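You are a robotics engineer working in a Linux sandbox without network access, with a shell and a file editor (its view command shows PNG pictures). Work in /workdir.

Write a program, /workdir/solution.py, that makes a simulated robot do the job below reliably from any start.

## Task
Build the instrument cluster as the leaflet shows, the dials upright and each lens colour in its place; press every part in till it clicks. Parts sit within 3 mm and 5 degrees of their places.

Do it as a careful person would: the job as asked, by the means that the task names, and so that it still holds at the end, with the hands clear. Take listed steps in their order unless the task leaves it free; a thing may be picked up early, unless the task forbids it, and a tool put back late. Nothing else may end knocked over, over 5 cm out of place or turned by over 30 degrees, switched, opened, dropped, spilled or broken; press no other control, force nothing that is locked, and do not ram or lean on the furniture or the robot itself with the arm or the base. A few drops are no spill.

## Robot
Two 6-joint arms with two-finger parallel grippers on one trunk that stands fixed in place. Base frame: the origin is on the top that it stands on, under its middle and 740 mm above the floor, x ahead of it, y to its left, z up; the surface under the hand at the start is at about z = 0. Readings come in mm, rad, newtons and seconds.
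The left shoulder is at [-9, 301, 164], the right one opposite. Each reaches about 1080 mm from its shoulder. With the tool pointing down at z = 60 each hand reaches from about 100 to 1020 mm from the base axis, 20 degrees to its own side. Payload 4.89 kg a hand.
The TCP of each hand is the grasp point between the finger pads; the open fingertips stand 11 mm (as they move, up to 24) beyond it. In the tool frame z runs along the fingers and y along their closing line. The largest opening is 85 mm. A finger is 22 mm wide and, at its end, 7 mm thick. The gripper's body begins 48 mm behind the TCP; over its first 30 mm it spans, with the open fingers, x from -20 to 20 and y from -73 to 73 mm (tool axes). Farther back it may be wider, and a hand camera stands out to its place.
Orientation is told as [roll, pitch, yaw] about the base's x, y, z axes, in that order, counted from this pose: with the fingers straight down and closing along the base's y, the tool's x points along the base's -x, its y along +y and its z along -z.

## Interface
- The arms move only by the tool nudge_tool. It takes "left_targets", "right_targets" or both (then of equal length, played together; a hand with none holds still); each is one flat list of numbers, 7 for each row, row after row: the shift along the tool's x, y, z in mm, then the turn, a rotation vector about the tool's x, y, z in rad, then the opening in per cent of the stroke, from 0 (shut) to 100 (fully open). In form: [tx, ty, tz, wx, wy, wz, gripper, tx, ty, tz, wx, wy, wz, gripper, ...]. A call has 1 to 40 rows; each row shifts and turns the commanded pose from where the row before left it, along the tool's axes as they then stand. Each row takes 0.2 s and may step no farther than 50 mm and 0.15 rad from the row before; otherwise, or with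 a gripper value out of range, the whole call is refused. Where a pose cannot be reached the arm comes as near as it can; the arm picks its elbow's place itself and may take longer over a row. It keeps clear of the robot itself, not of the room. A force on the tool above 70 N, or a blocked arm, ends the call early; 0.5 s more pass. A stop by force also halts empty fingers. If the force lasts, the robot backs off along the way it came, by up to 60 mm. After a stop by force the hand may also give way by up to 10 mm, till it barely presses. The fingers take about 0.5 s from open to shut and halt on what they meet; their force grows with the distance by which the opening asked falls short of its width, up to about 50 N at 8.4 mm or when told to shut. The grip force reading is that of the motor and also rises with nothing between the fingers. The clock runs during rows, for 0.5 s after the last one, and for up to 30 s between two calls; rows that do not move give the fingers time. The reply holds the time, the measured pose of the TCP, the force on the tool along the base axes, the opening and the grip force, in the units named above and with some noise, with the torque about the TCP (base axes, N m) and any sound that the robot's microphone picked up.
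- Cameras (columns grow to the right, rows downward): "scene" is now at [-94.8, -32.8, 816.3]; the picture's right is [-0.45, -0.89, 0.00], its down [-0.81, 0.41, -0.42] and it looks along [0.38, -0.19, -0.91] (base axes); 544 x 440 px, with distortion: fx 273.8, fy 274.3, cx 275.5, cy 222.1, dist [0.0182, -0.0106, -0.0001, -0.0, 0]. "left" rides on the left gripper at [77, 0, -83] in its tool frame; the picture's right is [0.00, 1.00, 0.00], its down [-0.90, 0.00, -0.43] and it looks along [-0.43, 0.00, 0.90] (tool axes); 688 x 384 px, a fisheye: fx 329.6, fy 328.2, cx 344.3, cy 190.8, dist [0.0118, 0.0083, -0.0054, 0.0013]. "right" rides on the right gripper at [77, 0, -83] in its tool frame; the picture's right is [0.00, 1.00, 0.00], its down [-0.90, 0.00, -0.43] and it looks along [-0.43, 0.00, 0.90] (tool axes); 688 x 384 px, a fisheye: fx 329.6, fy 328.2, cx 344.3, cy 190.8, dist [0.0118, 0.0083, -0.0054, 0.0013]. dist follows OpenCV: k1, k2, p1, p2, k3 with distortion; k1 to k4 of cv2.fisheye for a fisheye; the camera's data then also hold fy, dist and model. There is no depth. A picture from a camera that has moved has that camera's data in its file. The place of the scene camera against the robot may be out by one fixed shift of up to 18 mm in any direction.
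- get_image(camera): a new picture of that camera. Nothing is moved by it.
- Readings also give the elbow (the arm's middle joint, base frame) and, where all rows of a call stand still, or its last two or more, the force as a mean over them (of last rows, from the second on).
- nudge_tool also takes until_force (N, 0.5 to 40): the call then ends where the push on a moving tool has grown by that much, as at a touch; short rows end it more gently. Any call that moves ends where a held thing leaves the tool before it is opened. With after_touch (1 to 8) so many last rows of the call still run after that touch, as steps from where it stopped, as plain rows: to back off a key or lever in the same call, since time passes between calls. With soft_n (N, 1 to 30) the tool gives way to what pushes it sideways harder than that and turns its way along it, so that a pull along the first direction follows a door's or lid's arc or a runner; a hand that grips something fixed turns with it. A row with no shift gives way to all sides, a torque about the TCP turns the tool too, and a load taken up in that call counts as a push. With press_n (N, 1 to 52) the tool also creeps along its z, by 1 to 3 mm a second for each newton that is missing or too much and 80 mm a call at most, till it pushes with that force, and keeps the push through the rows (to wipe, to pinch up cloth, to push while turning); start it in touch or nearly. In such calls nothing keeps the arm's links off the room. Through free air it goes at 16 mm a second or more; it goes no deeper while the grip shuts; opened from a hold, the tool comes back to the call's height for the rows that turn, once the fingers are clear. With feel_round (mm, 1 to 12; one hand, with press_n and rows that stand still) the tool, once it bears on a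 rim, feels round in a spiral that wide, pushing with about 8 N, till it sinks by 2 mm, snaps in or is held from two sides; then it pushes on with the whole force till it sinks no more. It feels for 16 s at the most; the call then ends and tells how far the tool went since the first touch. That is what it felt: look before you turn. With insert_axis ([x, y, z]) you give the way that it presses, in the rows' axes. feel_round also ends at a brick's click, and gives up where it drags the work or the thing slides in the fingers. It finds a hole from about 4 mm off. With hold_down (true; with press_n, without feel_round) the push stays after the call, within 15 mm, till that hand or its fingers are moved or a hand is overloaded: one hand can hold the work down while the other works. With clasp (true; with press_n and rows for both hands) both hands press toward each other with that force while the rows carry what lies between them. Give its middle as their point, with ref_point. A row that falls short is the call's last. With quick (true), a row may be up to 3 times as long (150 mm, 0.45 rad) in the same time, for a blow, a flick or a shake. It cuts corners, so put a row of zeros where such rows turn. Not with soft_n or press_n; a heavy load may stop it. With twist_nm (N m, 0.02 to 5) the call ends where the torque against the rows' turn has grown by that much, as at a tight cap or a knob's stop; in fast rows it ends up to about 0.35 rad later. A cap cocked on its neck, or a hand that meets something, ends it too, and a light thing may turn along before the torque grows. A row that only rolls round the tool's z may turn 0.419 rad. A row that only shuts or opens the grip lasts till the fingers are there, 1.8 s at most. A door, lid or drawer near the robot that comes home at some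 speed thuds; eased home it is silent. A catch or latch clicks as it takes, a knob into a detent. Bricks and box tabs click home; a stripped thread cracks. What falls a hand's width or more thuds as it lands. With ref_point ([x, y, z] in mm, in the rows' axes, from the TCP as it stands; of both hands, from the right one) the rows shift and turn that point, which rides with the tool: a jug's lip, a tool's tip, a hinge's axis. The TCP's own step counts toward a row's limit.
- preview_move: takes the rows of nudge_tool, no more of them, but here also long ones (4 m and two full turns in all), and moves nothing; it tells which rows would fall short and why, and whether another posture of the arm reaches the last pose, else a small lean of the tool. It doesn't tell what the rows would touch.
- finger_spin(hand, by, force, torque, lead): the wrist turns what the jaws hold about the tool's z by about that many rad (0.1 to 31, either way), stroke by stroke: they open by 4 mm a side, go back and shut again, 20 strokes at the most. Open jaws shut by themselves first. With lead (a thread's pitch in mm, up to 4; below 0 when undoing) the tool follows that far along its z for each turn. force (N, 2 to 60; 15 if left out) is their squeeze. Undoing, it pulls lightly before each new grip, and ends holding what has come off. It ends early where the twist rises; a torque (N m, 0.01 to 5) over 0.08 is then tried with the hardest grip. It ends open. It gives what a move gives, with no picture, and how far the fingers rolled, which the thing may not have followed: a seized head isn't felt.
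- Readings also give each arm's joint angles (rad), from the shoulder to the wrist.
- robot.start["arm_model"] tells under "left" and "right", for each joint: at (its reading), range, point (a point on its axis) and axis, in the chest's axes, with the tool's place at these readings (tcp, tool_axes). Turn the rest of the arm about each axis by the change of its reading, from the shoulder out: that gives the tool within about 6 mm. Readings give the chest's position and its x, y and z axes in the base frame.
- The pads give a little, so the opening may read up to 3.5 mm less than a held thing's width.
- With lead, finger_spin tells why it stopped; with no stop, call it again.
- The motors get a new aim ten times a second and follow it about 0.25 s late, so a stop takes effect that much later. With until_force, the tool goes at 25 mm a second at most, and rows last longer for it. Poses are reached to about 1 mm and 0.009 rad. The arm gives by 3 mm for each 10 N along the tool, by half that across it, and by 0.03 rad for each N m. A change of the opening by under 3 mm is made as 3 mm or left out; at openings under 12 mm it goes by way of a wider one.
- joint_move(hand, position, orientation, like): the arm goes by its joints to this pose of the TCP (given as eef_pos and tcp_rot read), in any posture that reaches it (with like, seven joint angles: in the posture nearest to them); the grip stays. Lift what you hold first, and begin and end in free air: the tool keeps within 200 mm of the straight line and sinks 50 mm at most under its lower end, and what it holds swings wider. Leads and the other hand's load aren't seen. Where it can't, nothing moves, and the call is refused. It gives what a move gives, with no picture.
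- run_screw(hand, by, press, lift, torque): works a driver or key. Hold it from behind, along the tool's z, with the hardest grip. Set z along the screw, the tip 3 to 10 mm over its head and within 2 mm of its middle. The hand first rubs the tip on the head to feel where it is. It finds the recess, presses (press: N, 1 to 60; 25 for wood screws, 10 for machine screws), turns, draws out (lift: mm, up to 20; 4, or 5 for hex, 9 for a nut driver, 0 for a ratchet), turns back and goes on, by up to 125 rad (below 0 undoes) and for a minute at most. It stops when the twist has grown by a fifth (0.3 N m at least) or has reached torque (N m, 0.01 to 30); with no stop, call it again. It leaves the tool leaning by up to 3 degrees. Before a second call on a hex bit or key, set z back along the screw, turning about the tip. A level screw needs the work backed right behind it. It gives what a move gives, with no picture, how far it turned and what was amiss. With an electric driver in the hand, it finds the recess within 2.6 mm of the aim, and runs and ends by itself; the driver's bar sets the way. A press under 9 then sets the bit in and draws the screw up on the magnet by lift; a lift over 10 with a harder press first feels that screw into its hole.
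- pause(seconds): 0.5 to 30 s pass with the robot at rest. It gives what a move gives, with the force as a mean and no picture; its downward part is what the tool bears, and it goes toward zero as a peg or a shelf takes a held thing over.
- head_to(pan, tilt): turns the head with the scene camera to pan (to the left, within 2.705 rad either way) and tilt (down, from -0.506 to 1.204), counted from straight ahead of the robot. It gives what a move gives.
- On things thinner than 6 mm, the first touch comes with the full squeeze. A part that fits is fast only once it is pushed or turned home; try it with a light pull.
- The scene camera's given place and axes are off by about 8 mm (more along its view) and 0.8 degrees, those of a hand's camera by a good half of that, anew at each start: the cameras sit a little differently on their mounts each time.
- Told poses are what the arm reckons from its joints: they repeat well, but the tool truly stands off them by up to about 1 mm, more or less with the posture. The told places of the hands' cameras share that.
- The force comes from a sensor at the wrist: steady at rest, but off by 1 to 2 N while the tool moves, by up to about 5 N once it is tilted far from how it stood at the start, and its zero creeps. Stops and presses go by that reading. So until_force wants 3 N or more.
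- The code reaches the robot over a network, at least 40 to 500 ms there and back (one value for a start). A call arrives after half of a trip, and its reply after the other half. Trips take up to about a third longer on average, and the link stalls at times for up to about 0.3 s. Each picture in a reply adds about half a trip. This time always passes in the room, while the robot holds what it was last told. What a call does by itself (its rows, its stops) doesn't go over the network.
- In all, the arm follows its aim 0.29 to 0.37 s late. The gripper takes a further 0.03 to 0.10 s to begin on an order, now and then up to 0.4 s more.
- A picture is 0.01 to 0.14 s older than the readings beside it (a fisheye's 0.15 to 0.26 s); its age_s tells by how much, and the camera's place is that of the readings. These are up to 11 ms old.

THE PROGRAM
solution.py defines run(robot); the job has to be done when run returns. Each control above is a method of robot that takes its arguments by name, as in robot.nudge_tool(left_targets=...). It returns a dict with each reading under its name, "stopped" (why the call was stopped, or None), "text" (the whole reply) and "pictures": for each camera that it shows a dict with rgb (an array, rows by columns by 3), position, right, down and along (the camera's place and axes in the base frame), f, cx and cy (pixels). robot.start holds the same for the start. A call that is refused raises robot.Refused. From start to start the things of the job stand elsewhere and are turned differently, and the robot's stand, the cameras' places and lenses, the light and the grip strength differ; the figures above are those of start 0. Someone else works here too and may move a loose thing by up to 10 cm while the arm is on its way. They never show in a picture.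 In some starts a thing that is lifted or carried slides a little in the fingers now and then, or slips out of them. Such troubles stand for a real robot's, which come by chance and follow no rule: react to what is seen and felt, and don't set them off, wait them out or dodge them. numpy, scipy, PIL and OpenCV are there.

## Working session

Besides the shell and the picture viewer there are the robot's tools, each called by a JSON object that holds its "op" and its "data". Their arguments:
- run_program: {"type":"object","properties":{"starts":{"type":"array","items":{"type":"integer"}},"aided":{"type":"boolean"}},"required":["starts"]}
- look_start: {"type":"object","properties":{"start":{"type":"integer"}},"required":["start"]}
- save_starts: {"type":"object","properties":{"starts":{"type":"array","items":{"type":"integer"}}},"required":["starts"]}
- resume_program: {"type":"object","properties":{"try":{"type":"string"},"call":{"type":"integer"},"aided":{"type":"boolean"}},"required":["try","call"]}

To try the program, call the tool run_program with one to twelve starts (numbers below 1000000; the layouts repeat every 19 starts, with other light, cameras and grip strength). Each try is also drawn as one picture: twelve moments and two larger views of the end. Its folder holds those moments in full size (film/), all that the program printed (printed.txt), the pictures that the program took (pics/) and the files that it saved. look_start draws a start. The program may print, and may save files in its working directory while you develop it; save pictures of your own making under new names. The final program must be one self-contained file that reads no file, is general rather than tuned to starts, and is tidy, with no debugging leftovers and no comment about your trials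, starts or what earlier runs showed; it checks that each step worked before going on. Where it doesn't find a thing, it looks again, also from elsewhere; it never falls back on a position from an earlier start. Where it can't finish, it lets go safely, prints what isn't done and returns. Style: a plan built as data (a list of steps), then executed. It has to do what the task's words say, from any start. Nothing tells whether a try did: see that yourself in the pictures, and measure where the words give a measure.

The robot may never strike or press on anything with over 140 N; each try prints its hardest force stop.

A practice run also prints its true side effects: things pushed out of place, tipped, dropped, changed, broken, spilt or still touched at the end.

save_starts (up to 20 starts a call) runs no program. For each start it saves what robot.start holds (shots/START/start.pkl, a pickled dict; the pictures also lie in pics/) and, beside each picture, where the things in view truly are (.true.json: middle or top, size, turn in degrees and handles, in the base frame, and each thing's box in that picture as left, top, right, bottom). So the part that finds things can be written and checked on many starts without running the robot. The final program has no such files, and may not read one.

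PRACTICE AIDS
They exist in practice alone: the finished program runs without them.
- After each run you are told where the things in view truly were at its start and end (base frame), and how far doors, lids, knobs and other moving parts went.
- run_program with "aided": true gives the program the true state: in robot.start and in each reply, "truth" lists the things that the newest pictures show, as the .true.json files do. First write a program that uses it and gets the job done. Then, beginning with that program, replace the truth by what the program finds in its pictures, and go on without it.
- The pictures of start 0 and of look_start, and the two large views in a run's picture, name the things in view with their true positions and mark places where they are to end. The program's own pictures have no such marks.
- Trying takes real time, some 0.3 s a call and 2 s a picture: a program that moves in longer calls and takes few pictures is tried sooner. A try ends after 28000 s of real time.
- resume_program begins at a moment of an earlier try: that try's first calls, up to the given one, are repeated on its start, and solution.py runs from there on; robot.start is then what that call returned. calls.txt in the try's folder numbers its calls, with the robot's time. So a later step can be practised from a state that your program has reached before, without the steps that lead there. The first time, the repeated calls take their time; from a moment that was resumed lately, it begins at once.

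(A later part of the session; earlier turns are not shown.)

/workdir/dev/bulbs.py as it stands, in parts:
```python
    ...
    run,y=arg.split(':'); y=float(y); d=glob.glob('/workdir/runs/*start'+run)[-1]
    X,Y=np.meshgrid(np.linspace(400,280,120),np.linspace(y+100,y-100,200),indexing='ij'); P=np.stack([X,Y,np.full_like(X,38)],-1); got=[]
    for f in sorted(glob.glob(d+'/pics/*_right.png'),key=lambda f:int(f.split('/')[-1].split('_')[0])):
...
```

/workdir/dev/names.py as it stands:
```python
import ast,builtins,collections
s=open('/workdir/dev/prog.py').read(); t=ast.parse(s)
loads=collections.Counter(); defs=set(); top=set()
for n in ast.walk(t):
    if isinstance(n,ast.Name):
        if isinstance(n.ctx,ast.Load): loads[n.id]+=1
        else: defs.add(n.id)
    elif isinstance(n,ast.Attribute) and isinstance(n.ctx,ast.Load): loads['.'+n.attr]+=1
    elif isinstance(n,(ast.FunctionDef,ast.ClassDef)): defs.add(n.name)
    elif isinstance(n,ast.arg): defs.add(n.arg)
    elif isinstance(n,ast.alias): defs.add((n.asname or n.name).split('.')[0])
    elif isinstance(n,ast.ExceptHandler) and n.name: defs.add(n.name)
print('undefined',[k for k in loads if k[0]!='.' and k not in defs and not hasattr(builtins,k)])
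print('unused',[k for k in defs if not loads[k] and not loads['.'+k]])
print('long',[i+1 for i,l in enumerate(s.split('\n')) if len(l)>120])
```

{"op": "run_program", "data": {"starts": [183,184,185,186,187,188,189,190,191,192]}}

```text
start 183: the program ran to its end; ended at 1035 s after 575 calls; force stops 0; side effects: none; picture: runs/072_start183/film.png
truly, at the start (base frame, mm): warning bulb middle [419.0, -279.0, 6.0], turned 51.0 degrees; warning bulb middle [367.0, -298.0, 6.0], turned 165.0 degrees; warning bulb middle [310.0, -22.0, 6.0], turned -65.0 degrees; warning bulb middle [206.0, -249.0, 6.0], turned -153.0 degrees; warning bulb middle [429.0, -94.0, 6.0], turned 19.0 degrees; speedometer middle [106.0, 25.0, 13.0], turned 146.0 degrees; fuel gauge middle [67.0, -290.0, 13.0], turned -77.0 degrees; cluster cover middle [223.0, -415.0, 20.0], turned -92.0 degrees; large bezel middle [243.0, -47.0, 7.0], turned -73.0 degrees; small bezel middle [376.0, 108.0, 7.0], turned 109.0 degrees; orange lens middle [418.0, -51.0, 8.0], turned -120.0 degrees; green lens middle [365.0, -198.0, 8.0], turned -30.0 degrees; blue lens middle [341.0, -372.0, 8.0], turned -98.0 degrees; red lens middle [235.0, -303.0, 8.0], turned -91.0 degrees; orange lens middle [379.0, -415.0, 8.0], turned -42.0 degrees; leaflet middle [562.0, -807.0, 133.0], turned -90.0 degrees
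truly, at the end (base frame, mm): warning bulb middle [257.0, -141.0, 32.0], turned -29.0 degrees; warning bulb middle [257.0, -237.0, 32.0], turned 58.0 degrees; warning bulb middle [257.0, -269.0, 32.0], turned 58.0 degrees; warning bulb middle [257.0, -173.0, 32.0], turned -14.0 degrees; warning bulb middle [257.0, -205.0, 32.0], turned 59.0 degrees; speedometer middle [306.0, -170.0, 29.0], turned -89.0 degrees; fuel gauge middle [306.0, -247.0, 29.0], turned -90.0 degrees; cluster cover middle [289.0, -205.0, 42.0], turned -90.0 degrees; large bezel middle [304.0, -170.0, 50.0], turned -100.0 degrees; small bezel middle [304.0, -247.0, 50.0], turned 82.0 degrees; orange lens middle [257.0, -141.0, 51.0], turned -45.0 degrees; green lens middle [257.0, -173.0, 51.0], turned -14.0 degrees; blue lens middle [257.0, -205.0, 51.0], turned -23.0 degrees; red lens middle [257.0, -237.0, 51.0], turned -137.0 degrees; orange lens middle [257.0, -269.0, 51.0], turned 48.0 degrees; leaflet middle [580.0, -223.0, 133.0], turned -89.0 degrees

start 184: the program ran to its end; ended at 972 s after 529 calls; force stops 0; side effects: none; picture: runs/072_start184/film.png
truly, at the start (base frame, mm): warning bulb middle [158.0, -248.0, 6.0], turned 8.0 degrees; warning bulb middle [403.0, -330.0, 6.0], turned 174.0 degrees; warning bulb middle [460.0, -362.0, 6.0], turned 39.0 degrees; warning bulb middle [174.0, -388.0, 6.0], turned 174.0 degrees; warning bulb middle [252.0, -516.0, 6.0], turned 109.0 degrees; speedometer middle [338.0, -58.0, 13.0], turned -179.0 degrees; fuel gauge middle [227.0, -69.0, 13.0], turned 25.0 degrees; cluster cover middle [337.0, -470.0, 20.0], turned -87.0 degrees; large bezel middle [433.0, -127.0, 7.0], turned 111.0 degrees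; small bezel middle [470.0, 23.0, 7.0], turned 119.0 degrees; orange lens middle [62.0, -251.0, 8.0], turned 86.0 degrees; green lens middle [103.0, -318.0, 8.0], turned 137.0 degrees; blue lens middle [452.0, -299.0, 8.0], turned 103.0 degrees; red lens middle [434.0, -245.0, 8.0], turned 75.0 degrees; orange lens middle [439.0, -413.0, 8.0], turned -31.0 degrees; friction plate middle [408.0, -635.0, 12.0], turned -90.0 degrees
truly, at the end (base frame, mm): warning bulb middle [307.0, -287.0, 32.0], turned 59.0 degrees; warning bulb middle [307.0, -191.0, 32.0], turned 58.0 degrees; speedometer middle [356.0, -220.0, 29.0], turned -89.0 degrees; fuel gauge middle [356.0, -297.0, 29.0], turned -90.0 degrees; cluster cover middle [339.0, -255.0, 42.0], turned -90.0 degrees; large bezel middle [354.0, -220.0, 50.0], turned 113.0 degrees; small bezel middle [354.0, -297.0, 50.0], turned 91.0 degrees; orange lens middle [307.0, -319.0, 51.0], turned 116.0 degrees; green lens middle [307.0, -223.0, 51.0], turned 139.0 degrees; blue lens middle [307.0, -255.0, 51.0], turned 163.0 degrees; red lens middle [307.0, -287.0, 51.0], turned 75.0 degrees; orange lens middle [307.0, -191.0, 51.0], turned 44.0 degrees; leaflet middle [612.0, -236.0, 133.0], turned -89.0 degrees; friction plate middle [275.0, -635.0, 12.0], turned -90.0 degrees; friction plate middle [408.0, -635.0, 12.0], turned -90.0 degrees; friction plate middle [142.0, -635.0, 12.0], turned -90.0 degrees

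start 185: the program ran to its end; ended at 1083 s after 656 calls; force stops 0; side effects: none; picture: runs/072_start185/film.png
truly, at the start (base frame, mm): warning bulb middle [338.0, -291.0, 6.0], turned 86.0 degrees; warning bulb middle [20.0, -297.0, 6.0], turned 7.0 degrees; warning bulb middle [254.0, 85.0, 6.0], turned -130.0 degrees; warning bulb middle [415.0, -272.0, 6.0], turned -161.0 degrees; warning bulb middle [403.0, -329.0, 6.0], turned -47.0 degrees; speedometer middle [148.0, -5.0, 13.0], turned 151.0 degrees; fuel gauge middle [386.0, -92.0, 13.0], turned -26.0 degrees; cluster cover middle [232.0, -393.0, 20.0], turned -113.0 degrees; large bezel middle [89.0, -257.0, 7.0], turned -106.0 degrees; small bezel middle [50.0, 86.0, 7.0], turned 93.0 degrees; orange lens middle [349.0, -358.0, 8.0], turned -42.0 degrees; green lens middle [434.0, -232.0, 8.0], turned 106.0 degrees; blue lens middle [371.0, -201.0, 8.0], turned 137.0 degrees; red lens middle [408.0, -418.0, 8.0], turned -20.0 degrees; orange lens middle [438.0, -483.0, 8.0], turned 120.0 degrees; leaflet middle [568.0, -220.0, 133.0], turned -91.0 degrees
truly, at the end (base frame, mm): warning bulb middle [257.0, -141.0, 32.0], turned -73.0 degrees; warning bulb middle [257.0, -237.0, 32.0], turned 60.0 degrees; warning bulb middle [257.0, -173.0, 32.0], turned -13.0 degrees; warning bulb middle [257.0, -269.0, 32.0], turned 59.0 degrees; speedometer middle [306.0, -170.0, 29.0], turned -88.0 degrees; fuel gauge middle [306.0, -247.0, 29.0], turned -87.0 degrees; cluster cover middle [289.0, -205.0, 42.0], turned -90.0 degrees; large bezel middle [304.0, -170.0, 50.0], turned 43.0 degrees; small bezel middle [304.0, -247.0, 50.0], turned -55.0 degrees; orange lens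 middle [257.0, -269.0, 51.0], turned 35.0 degrees; green lens middle [257.0, -173.0, 51.0], turned 106.0 degrees; blue lens middle [257.0, -205.0, 51.0], turned -163.0 degrees; red lens middle [257.0, -237.0, 51.0], turned 10.0 degrees; orange lens middle [257.0, -141.0, 51.0], turned -90.0 degrees; leaflet middle [568.0, -220.0, 133.0], turned -91.0 degrees; friction plate middle [225.0, -585.0, 12.0], turned -90.0 degrees
The large bezel for the left window: stopped in row 21 (right hand): the held thing left the tool; the commanded pose is now the measured one.

start 186: the program ran to its end; ended at 947 s after 551 calls; force stops 0; side effects: none; picture: runs/072_start186/film.png
truly, at the start (base frame, mm): warning bulb middle [276.0, 25.0, 6.0], turned 151.0 degrees; warning bulb middle [246.0, -165.0, 6.0], turned -135.0 degrees; warning bulb middle [271.0, -323.0, 6.0], turned 146.0 degrees; warning bulb middle [94.0, -166.0, 6.0], turned 93.0 degrees; warning bulb middle [386.0, -379.0, 6.0], turned 78.0 degrees; speedometer middle [268.0, -48.0, 13.0], turned -168.0 degrees; fuel gauge middle [71.0, -97.0, 13.0], turned -84.0 degrees; cluster cover middle [254.0, -467.0, 20.0], turned -6.0 degrees; large bezel middle [386.0, -102.0, 7.0], turned -1.0 degrees; small bezel middle [399.0, -9.0, 7.0], turned 150.0 degrees; orange lens middle [169.0, -122.0, 8.0], turned 50.0 degrees; green lens middle [140.0, -295.0, 8.0], turned -8.0 degrees; blue lens middle [180.0, -232.0, 8.0], turned 67.0 degrees; red lens middle [453.0, -384.0, 8.0], turned -158.0 degrees; orange lens middle [436.0, -163.0, 8.0], turned 127.0 degrees; footrest nut middle [313.0, 85.0, 7.0], turned -90.0 degrees
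truly, at the end (base frame, mm): warning bulb middle [307.0, -319.0, 32.0], turned 59.0 degrees; warning bulb middle [307.0, -191.0, 32.0], turned 59.0 degrees; warning bulb middle [307.0, -223.0, 32.0], turned 59.0 degrees; warning bulb middle [307.0, -255.0, 32.0], turned 60.0 degrees; warning bulb middle [307.0, -287.0, 32.0], turned 59.0 degrees; speedometer middle [356.0, -220.0, 29.0], turned -89.0 degrees; fuel gauge middle [356.0, -297.0, 29.0], turned -89.0 degrees; cluster cover middle [339.0, -255.0, 42.0], turned -90.0 degrees; large bezel middle [354.0, -220.0, 50.0], turned -15.0 degrees; small bezel middle [354.0, -297.0, 50.0], turned 120.0 degrees; orange lens middle [307.0, -319.0, 51.0], turned -55.0 degrees; green lens middle [307.0, -223.0, 51.0], turned 97.0 degrees; blue lens middle [307.0, -255.0, 51.0], turned 97.0 degrees; red lens middle [307.0, -287.0, 51.0], turned -143.0 degrees; orange lens middle [307.0, -191.0, 51.0], turned 53.0 degrees; leaflet middle [618.0, -289.0, 133.0], turned -92.0 degrees

start 187: the program ran to its end; ended at 1680 s after 832 calls; force stops 0; side effects: none; picture: runs/072_start187/film.png
truly, at the start (base frame, mm): warning bulb middle [413.0, -350.0, 6.0], turned -143.0 degrees; warning bulb middle [458.0, -346.0, 6.0], turned 162.0 degrees; warning bulb middle [517.0, -506.0, 6.0], turned 152.0 degrees; warning bulb middle [80.0, -115.0, 6.0], turned 49.0 degrees; warning bulb middle [271.0, -127.0, 6.0], turned 96.0 degrees; speedometer middle [198.0, -108.0, 13.0], turned 121.0 degrees; fuel gauge middle [321.0, -76.0, 13.0], turned 1.0 degrees; cluster cover middle [267.0, -466.0, 20.0], turned -93.0 degrees; large bezel middle [457.0, -182.0, 7.0], turned -170.0 degrees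; small bezel middle [285.0, 13.0, 7.0], turned -24.0 degrees; orange lens middle [442.0, -399.0, 8.0], turned -74.0 degrees; green lens middle [260.0, -310.0, 8.0], turned -52.0 degrees; blue lens middle [473.0, -247.0, 8.0], turned 35.0 degrees; red lens middle [403.0, -468.0, 8.0], turned -59.0 degrees; orange lens middle [133.0, -290.0, 8.0], turned -104.0 degrees; leaflet middle [623.0, -254.0, 133.0], turned -91.0 degrees
truly, at the end (base frame, mm): warning bulb middle [307.0, -287.0, 32.0], turned 64.0 degrees; warning bulb middle [307.0, -191.0, 32.0], turned -29.0 degrees; warning bulb middle [307.0, -255.0, 32.0], turned 62.0 degrees; warning bulb middle [307.0, -223.0, 32.0], turned -22.0 degrees; speedometer middle [356.0, -220.0, 29.0], turned -89.0 degrees; fuel gauge middle [356.0, -297.0, 29.0], turned -93.0 degrees; cluster cover middle [339.0, -255.0, 42.0], turned -90.0 degrees; large bezel middle [354.0, -220.0, 50.0], turned -169.0 degrees; small bezel middle [354.0, -297.0, 50.0], turned -67.0 degrees; orange lens middle [307.0, -319.0, 51.0], turned -119.0 degrees; green lens middle [307.0, -223.0, 51.0], turned -36.0 degrees; blue lens middle [307.0, -255.0, 51.0], turned 96.0 degrees; red lens middle [307.0, -287.0, 51.0], turned -28.0 degrees; orange lens middle [307.0, -191.0, 51.0], turned -130.0 degrees; leaflet middle [623.0, -254.0, 133.0], turned -91.0 degrees; friction plate middle [275.0, -635.0, 12.0], turned -90.0 degrees
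The bulb for socket 3: the fingers closed to 0 mm instead of 24.
The cover for the housing: stopped in row 20 (right hand): the held thing left the tool; the commanded pose is now the measured one.
The cover for the housing: stopped in row 10 (right hand): the held thing left the tool; the commanded pose is now the measured one.

start 188: the program ran to its end; ended at 1003 s after 586 calls; force stops 0; side effects: none; picture: runs/072_start188/film.png
truly, at the start (base frame, mm): warning bulb middle [276.0, -70.0, 6.0], turned -12.0 degrees; warning bulb middle [307.0, 27.0, 6.0], turned -145.0 degrees; warning bulb middle [493.0, -475.0, 6.0], turned -42.0 degrees; speedometer middle [433.0, 83.0, 13.0], turned 41.0 degrees; fuel gauge middle [226.0, 6.0, 13.0], turned 168.0 degrees; cluster cover middle [280.0, -425.0, 20.0], turned -90.0 degrees; large bezel middle [250.0, 99.0, 7.0], turned 179.0 degrees; small bezel middle [48.0, -104.0, 7.0], turned 166.0 degrees; orange lens middle [475.0, -351.0, 8.0], turned -34.0 degrees; green lens middle [427.0, -237.0, 8.0], turned -107.0 degrees; blue lens middle [372.0, -362.0, 8.0], turned -11.0 degrees; red lens middle [77.0, -288.0, 8.0], turned -164.0 degrees; orange lens middle [463.0, -173.0, 8.0], turned 47.0 degrees; friction plate middle [408.0, -585.0, 12.0], turned -90.0 degrees; leaflet middle [612.0, -807.0, 133.0], turned -90.0 degrees; clutch spring middle [389.0, -691.0, 12.0], turned -90.0 degrees
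truly, at the end (base frame, mm): warning bulb middle [307.0, -141.0, 32.0], turned -29.0 degrees; warning bulb middle [307.0, -237.0, 32.0], turned 63.0 degrees; warning bulb middle [307.0, -205.0, 32.0], turned 13.0 degrees; speedometer middle [356.0, -170.0, 29.0], turned -89.0 degrees; fuel gauge middle [356.0, -247.0, 29.0], turned -89.0 degrees; cluster cover middle [339.0, -205.0, 42.0], turned -90.0 degrees; large bezel middle [354.0, -170.0, 50.0], turned 136.0 degrees; small bezel middle [354.0, -247.0, 50.0], turned 93.0 degrees; orange lens middle [307.0, -141.0, 51.0], turned 40.0 degrees; green lens middle [307.0, -173.0, 51.0], turned -106.0 degrees; blue lens middle [307.0, -205.0, 51.0], turned 64.0 degrees; red lens middle [307.0, -237.0, 51.0], turned -29.0 degrees; orange lens middle [307.0, -269.0, 51.0], turned 92.0 degrees; leaflet middle [616.0, -207.0, 133.0], turned -92.0 degrees; friction plate middle [275.0, -585.0, 12.0], turned -90.0 degrees; friction plate middle [408.0, -585.0, 12.0], turned -90.0 degrees
The bulb for socket 4: the fingers closed to 0 mm instead of 12.
The cover for the housing: it does not enter.

start 189: the program ran to its end; ended at 928 s after 507 calls; force stops 0; side effects: none; picture: runs/072_start189/film.png
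truly, at the start (base frame, mm): warning bulb middle [392.0, -17.0, 6.0], turned 147.0 degrees; warning bulb middle [373.0, -407.0, 6.0], turned -28.0 degrees; warning bulb middle [412.0, -284.0, 6.0], turned 7.0 degrees; warning bulb middle [168.0, -22.0, 6.0], turned 71.0 degrees; warning bulb middle [416.0, -375.0, 6.0], turned 143.0 degrees; speedometer middle [279.0, -55.0, 13.0], turned -135.0 degrees; fuel gauge middle [152.0, -171.0, 13.0], turned 14.0 degrees; cluster cover middle [248.0, -465.0, 20.0], turned -85.0 degrees; large bezel middle [165.0, -316.0, 7.0], turned 94.0 degrees; small bezel middle [431.0, -106.0, 7.0], turned -17.0 degrees; orange lens middle [454.0, -489.0, 8.0], turned -156.0 degrees; green lens middle [434.0, -220.0, 8.0], turned 157.0 degrees; blue lens middle [112.0, -250.0, 8.0], turned 88.0 degrees; red lens middle [484.0, -381.0, 8.0], turned -130.0 degrees; orange lens middle [463.0, -286.0, 8.0], turned -5.0 degrees; leaflet middle [626.0, -323.0, 133.0], turned -91.0 degrees
truly, at the end (base frame, mm): warning bulb middle [307.0, -319.0, 32.0], turned 59.0 degrees; warning bulb middle [307.0, -223.0, 32.0], turned 58.0 degrees; warning bulb middle [307.0, -191.0, 32.0], turned -29.0 degrees; warning bulb middle [307.0, -287.0, 32.0], turned 58.0 degrees; warning bulb middle [307.0, -255.0, 32.0], turned 58.0 degrees; speedometer middle [356.0, -220.0, 29.0], turned -87.0 degrees; fuel gauge middle [356.0, -297.0, 29.0], turned -91.0 degrees; cluster cover middle [339.0, -255.0, 42.0], turned -90.0 degrees; large bezel middle [354.0, -220.0, 50.0], turned -21.0 degrees; small bezel middle [354.0, -297.0, 50.0], turned -45.0 degrees; orange lens middle [307.0, -191.0, 51.0], turned -66.0 degrees; green lens middle [307.0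, -223.0, 51.0], turned 157.0 degrees; blue lens middle [307.0, -255.0, 51.0], turned -106.0 degrees; red lens middle [307.0, -287.0, 51.0], turned -115.0 degrees; orange lens middle [308.0, -319.0, 51.0], turned -63.0 degrees; leaflet middle [626.0, -323.0, 133.0], turned -91.0 degrees

start 190: the program ran to its end; ended at 1175 s after 640 calls; force stops 0; side effects: none; picture: runs/072_start190/film.png
truly, at the start (base frame, mm): warning bulb middle [368.0, 99.0, 6.0], turned -45.0 degrees; warning bulb middle [354.0, -319.0, 6.0], turned 156.0 degrees; warning bulb middle [412.0, -371.0, 6.0], turned 52.0 degrees; warning bulb middle [448.0, -488.0, 6.0], turned -88.0 degrees; warning bulb middle [399.0, -438.0, 6.0], turned 173.0 degrees; speedometer middle [99.0, -220.0, 13.0], turned 104.0 degrees; fuel gauge middle [254.0, -45.0, 13.0], turned -24.0 degrees; cluster cover middle [224.0, -412.0, 20.0], turned -90.0 degrees; large bezel middle [138.0, -1.0, 7.0], turned -162.0 degrees; small bezel middle [372.0, -30.0, 7.0], turned -131.0 degrees; orange lens middle [189.0, -70.0, 8.0], turned 28.0 degrees; green lens middle [381.0, -257.0, 8.0], turned -155.0 degrees; blue lens middle [369.0, -201.0, 8.0], turned 49.0 degrees; red lens middle [350.0, -465.0, 8.0], turned 76.0 degrees; orange lens middle [59.0, -290.0, 8.0], turned -147.0 degrees; leaflet middle [572.0, -141.0, 133.0], turned -87.0 degrees
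truly, at the end (base frame, mm): warning bulb middle [257.0, -141.0, 32.0], turned 95.0 degrees; warning bulb middle [257.0, -269.0, 32.0], turned 58.0 degrees; warning bulb middle [257.0, -237.0, 32.0], turned 61.0 degrees; warning bulb middle [257.0, -205.0, 32.0], turned 59.0 degrees; warning bulb middle [257.0, -173.0, 32.0], turned -14.0 degrees; speedometer middle [306.0, -170.0, 29.0], turned -88.0 degrees; fuel gauge middle [306.0, -247.0, 29.0], turned -90.0 degrees; cluster cover middle [289.0, -205.0, 42.0], turned -90.0 degrees; large bezel middle [304.0, -170.0, 50.0], turned 67.0 degrees; small bezel middle [304.0, -247.0, 50.0], turned -143.0 degrees; orange lens middle [257.0, -269.0, 51.0], turned 43.0 degrees; green lens middle [257.0, -173.0, 51.0], turned -141.0 degrees; blue lens middle [257.0, -205.0, 51.0], turned 109.0 degrees; red lens middle [257.0, -237.0, 51.0], turned 123.0 degrees; orange lens middle [257.0, -141.0, 51.0], turned -11.0 degrees; leaflet middle [572.0, -141.0, 133.0], turned -87.0 degrees
The bulb for socket 3: stopped in row 24 (right hand): the held thing left the tool; the commanded pose is now the measured one.

start 191: the program ran to its end; ended at 1145 s after 601 calls; force stops 0; side effects: none; picture: runs/072_start191/film.png
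truly, at the start (base frame, mm): warning bulb middle [372.0, -549.0, 6.0], turned 87.0 degrees; warning bulb middle [137.0, -163.0, 6.0], turned -65.0 degrees; warning bulb middle [178.0, -226.0, 6.0], turned 170.0 degrees; warning bulb middle [222.0, -374.0, 6.0], turned 46.0 degrees; warning bulb middle [131.0, -326.0, 6.0], turned -70.0 degrees; speedometer middle [221.0, -161.0, 13.0], turned -116.0 degrees; fuel gauge middle [340.0, -258.0, 13.0], turned 54.0 degrees; cluster cover middle [107.0, -567.0, 20.0], turned 175.0 degrees; large bezel middle [338.0, -163.0, 7.0], turned 163.0 degrees; small bezel middle [387.0, -409.0, 7.0], turned -114.0 degrees; orange lens middle [124.0, -281.0, 8.0], turned -69.0 degrees; green lens middle [345.0, -588.0, 8.0], turned -179.0 degrees; blue lens middle [268.0, -647.0, 8.0], turned 17.0 degrees; red lens middle [397.0, -659.0, 8.0], turned 10.0 degrees; orange lens middle [421.0, -545.0, 8.0], turned -163.0 degrees; clutch spring middle [183.0, -891.0, 12.0], turned -90.0 degrees
truly, at the end (base frame, mm): warning bulb middle [257.0, -405.0, 32.0], turned 59.0 degrees; warning bulb middle [257.0, -469.0, 32.0], turned 59.0 degrees; warning bulb middle [257.0, -373.0, 32.0], turned 58.0 degrees; warning bulb middle [257.0, -341.0, 32.0], turned 42.0 degrees; warning bulb middle [257.0, -437.0, 32.0], turned -2.0 degrees; speedometer middle [306.0, -370.0, 29.0], turned -89.0 degrees; fuel gauge middle [306.0, -447.0, 29.0], turned -89.0 degrees; cluster cover middle [289.0, -405.0, 42.0], turned -90.0 degrees; large bezel middle [304.0, -370.0, 50.0], turned 135.0 degrees; small bezel middle [304.0, -447.0, 50.0], turned -111.0 degrees; orange lens middle [257.0, -469.0, 51.0], turned -24.0 degrees; green lens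 middle [257.0, -373.0, 51.0], turned -104.0 degrees; blue lens middle [257.0, -405.0, 51.0], turned 138.0 degrees; red lens middle [257.0, -437.0, 51.0], turned 85.0 degrees; orange lens middle [257.0, -341.0, 51.0], turned -58.0 degrees; leaflet middle [565.0, -422.0, 133.0], turned -92.0 degrees
The fuel gauge for the right well: stopped in row 5 (right hand): the held thing left the tool; the commanded pose is now the measured one.

start 192: the program ran to its end; ended at 971 s after 498 calls; force stops 0; side effects: none; picture: runs/072_start192/film.png
truly, at the start (base frame, mm): warning bulb middle [472.0, -354.0, 6.0], turned 105.0 degrees; warning bulb middle [422.0, -107.0, 6.0], turned 116.0 degrees; warning bulb middle [420.0, -185.0, 6.0], turned -116.0 degrees; warning bulb middle [398.0, -23.0, 6.0], turned 162.0 degrees; warning bulb middle [279.0, -321.0, 6.0], turned 104.0 degrees; speedometer middle [197.0, -91.0, 13.0], turned -88.0 degrees; fuel gauge middle [492.0, 24.0, 13.0], turned -100.0 degrees; cluster cover middle [252.0, -460.0, 20.0], turned 123.0 degrees; large bezel middle [250.0, 8.0, 7.0], turned -43.0 degrees; small bezel middle [324.0, -96.0, 7.0], turned -130.0 degrees; orange lens middle [423.0, -241.0, 8.0], turned -146.0 degrees; green lens middle [477.0, -296.0, 8.0], turned 73.0 degrees; blue lens middle [157.0, -214.0, 8.0], turned 38.0 degrees; red lens middle [508.0, -504.0, 8.0], turned 154.0 degrees; orange lens middle [435.0, -403.0, 8.0], turned -113.0 degrees; leaflet middle [616.0, -243.0, 133.0], turned -88.0 degrees
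truly, at the end (base frame, mm): warning bulb middle [307.0, -319.0, 32.0], turned 61.0 degrees; warning bulb middle [307.0, -255.0, 32.0], turned 60.0 degrees; warning bulb middle [307.0, -223.0, 32.0], turned -154.0 degrees; warning bulb middle [307.0, -287.0, 32.0], turned 59.0 degrees; warning bulb middle [307.0, -191.0, 32.0], turned -74.0 degrees; speedometer middle [356.0, -220.0, 29.0], turned -90.0 degrees; fuel gauge middle [356.0, -297.0, 29.0], turned -89.0 degrees; cluster cover middle [339.0, -255.0, 42.0], turned -90.0 degrees; large bezel middle [354.0, -220.0, 50.0], turned -71.0 degrees; small bezel middle [354.0, -297.0, 50.0], turned -158.0 degrees; orange lens middle [307.0, -319.0, 51.0], turned 154.0 degrees; green lens middle [307.0, -223.0, 51.0], turned 87.0 degrees; blue lens middle [307.0, -255.0, 51.0], turned 68.0 degrees; red lens middle [307.0, -287.0, 51.0], turned -160.0 degrees; orange lens middle [307.0, -191.0, 51.0], turned -158.0 degrees; leaflet middle [616.0, -243.0, 133.0], turned -88.0 degrees
The bulb for socket 5: the fingers closed to 0 mm instead of 24.
```

```bash
cd /workdir && cmp solution.py dev/solution_v2.py && cmp solution.py runs/072_start183/solution.py && echo same; sed -i 's/light=\[g for g in got if g\[2\]>0.75\*got\[2\]\[2\]\]/light=[g for g in got if int(g[0].split("\/")[-1].split("_")[0])<int(sorted(glob.glob(d+"\/pics\/*_right.png"))[-7].split("\/")[-1].split("_")[0])]/' dev/bulbs.py && python3 dev/bulbs.py 184:-255 185:-205 187:-255 188:-205; grep -c "Not done\|Stopped" runs/072_*/printed.txt
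```

```text
same
runs/072_start183/printed.txt:0
runs/072_start184/printed.txt:0
runs/072_start185/printed.txt:0
runs/072_start186/printed.txt:0
runs/072_start187/printed.txt:0
runs/072_start188/printed.txt:0
runs/072_start189/printed.txt:0
runs/072_start190/printed.txt:0
runs/072_start191/printed.txt:0
runs/072_start192/printed.txt:0
```

View /workdir/dev/bulbs.png

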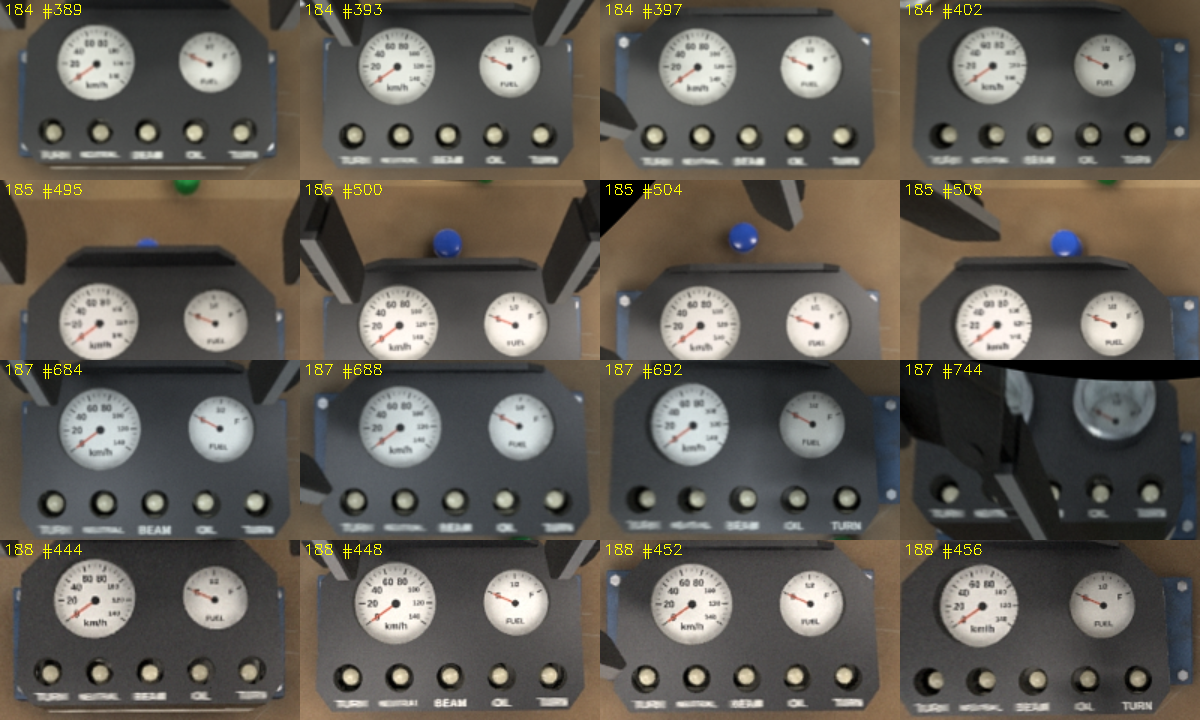

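View /workdir/runs/072_start187/film.png

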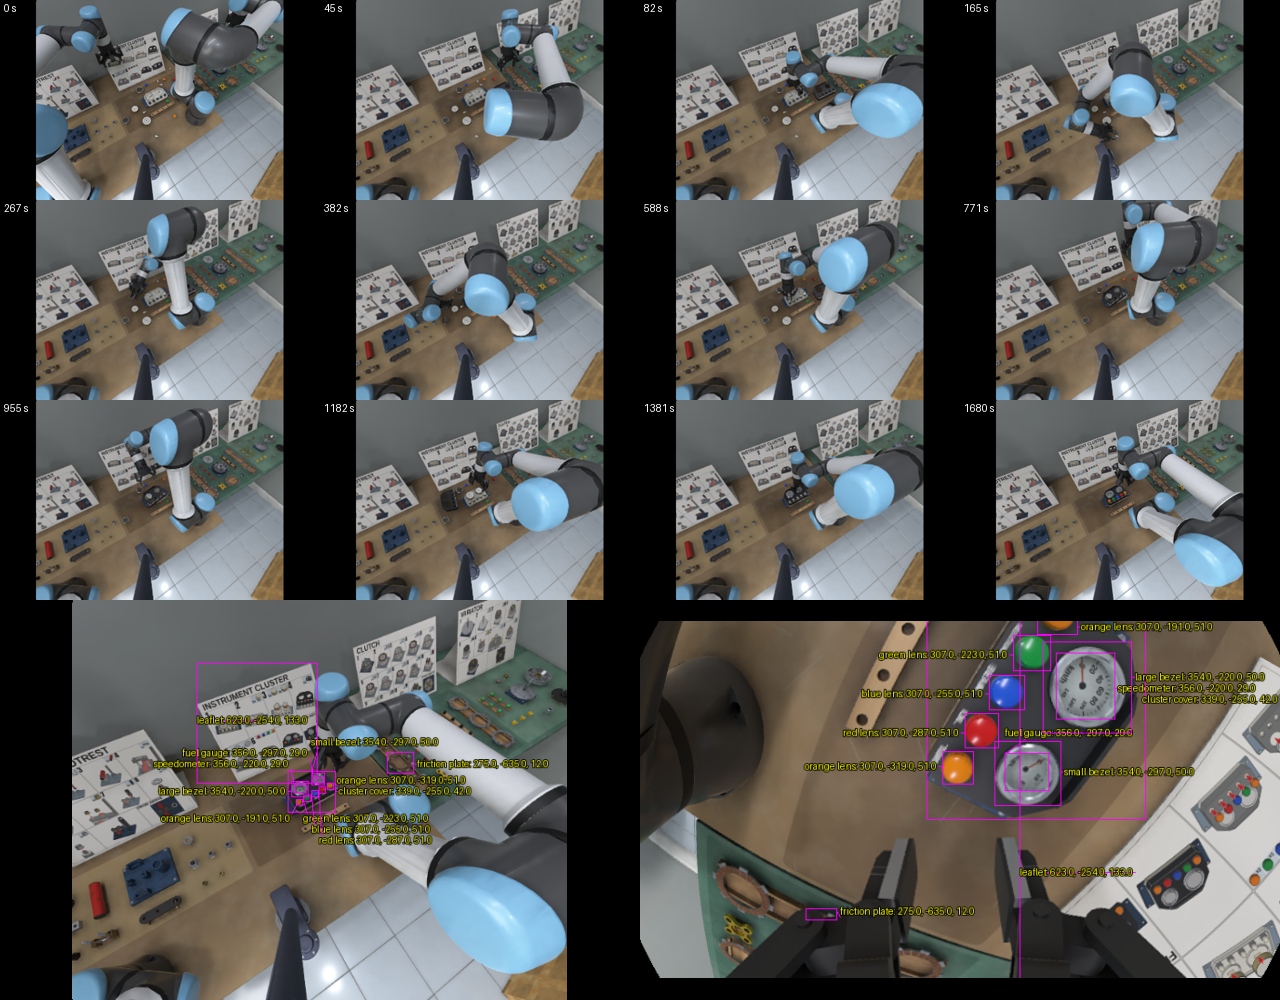

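```bash
cd /workdir && sed 's/np.linspace(400,280,120)/np.linspace(350,230,120)/' dev/bulbs.py > /tmp/b2.py && python3 /tmp/b2.py 185:-205; python3 dev/names.py; grep -n "#" solution.py | grep -v -- "-----" | cut -c1-140; grep -n -i "start [0-9]\|trial\|debug\|truth\|pickle\|sleep" solution.py
```

```text
undefined []
unused ['run', '__init__', '_']
long []
19:# Poses: 4 x 4 matrices in the base frame, in mm and rad
90:# The arm
299:# Pictures of the hand camera
426:# The parts: how they look, what room they take and how they can be held. A part's frame has its
427:# origin under its middle. Its x points to the glass of a lying bulb, to twelve o'clock on a dial,
428:# and to the far side of housing and cover; u, v and w are a point's place in that frame.
607:FAR_LEANS = (0.95, 1.1)  # to reach under the overhang of the arm's base
791:# Finding parts in pictures
956:# Finding a part that has fallen: it may lie anywhere, and any way up
1207:# What is on the bench, and how much room it leaves
1316:# The plan, as the leaflet shows it, and the choice of grips and ways
1335:SHORT_OF_LIP = (LEFT_WELL[0] - 0.8, LEFT_WELL[1])  # the speedometer's key barely clears the housing's far lip
1347:GIVE = 16.0  # how far the arm gives under its hardest push
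1348:TAKING, LETTING_GO = (5, 8, 14), (4, 7, 11)  # how much wider than a part the fingers may open
1541:# Doing the work
1545:# Places of the camera over the bench, and shifts of them all for a second and third look
1548:# Sides from which to look at a place: yaw, lean and distance
1584:    # Moving and looking
1712:    # Taking a part
1808:    # Putting it down or in
1865:    # Getting back a part that fell or did not go in
1954:    # The steps of the plan
```

View /workdir/dev/bulbs.png

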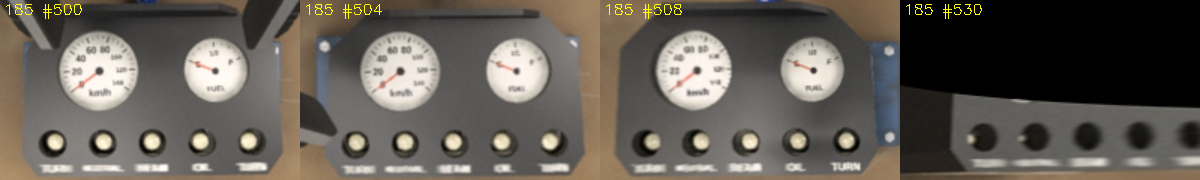

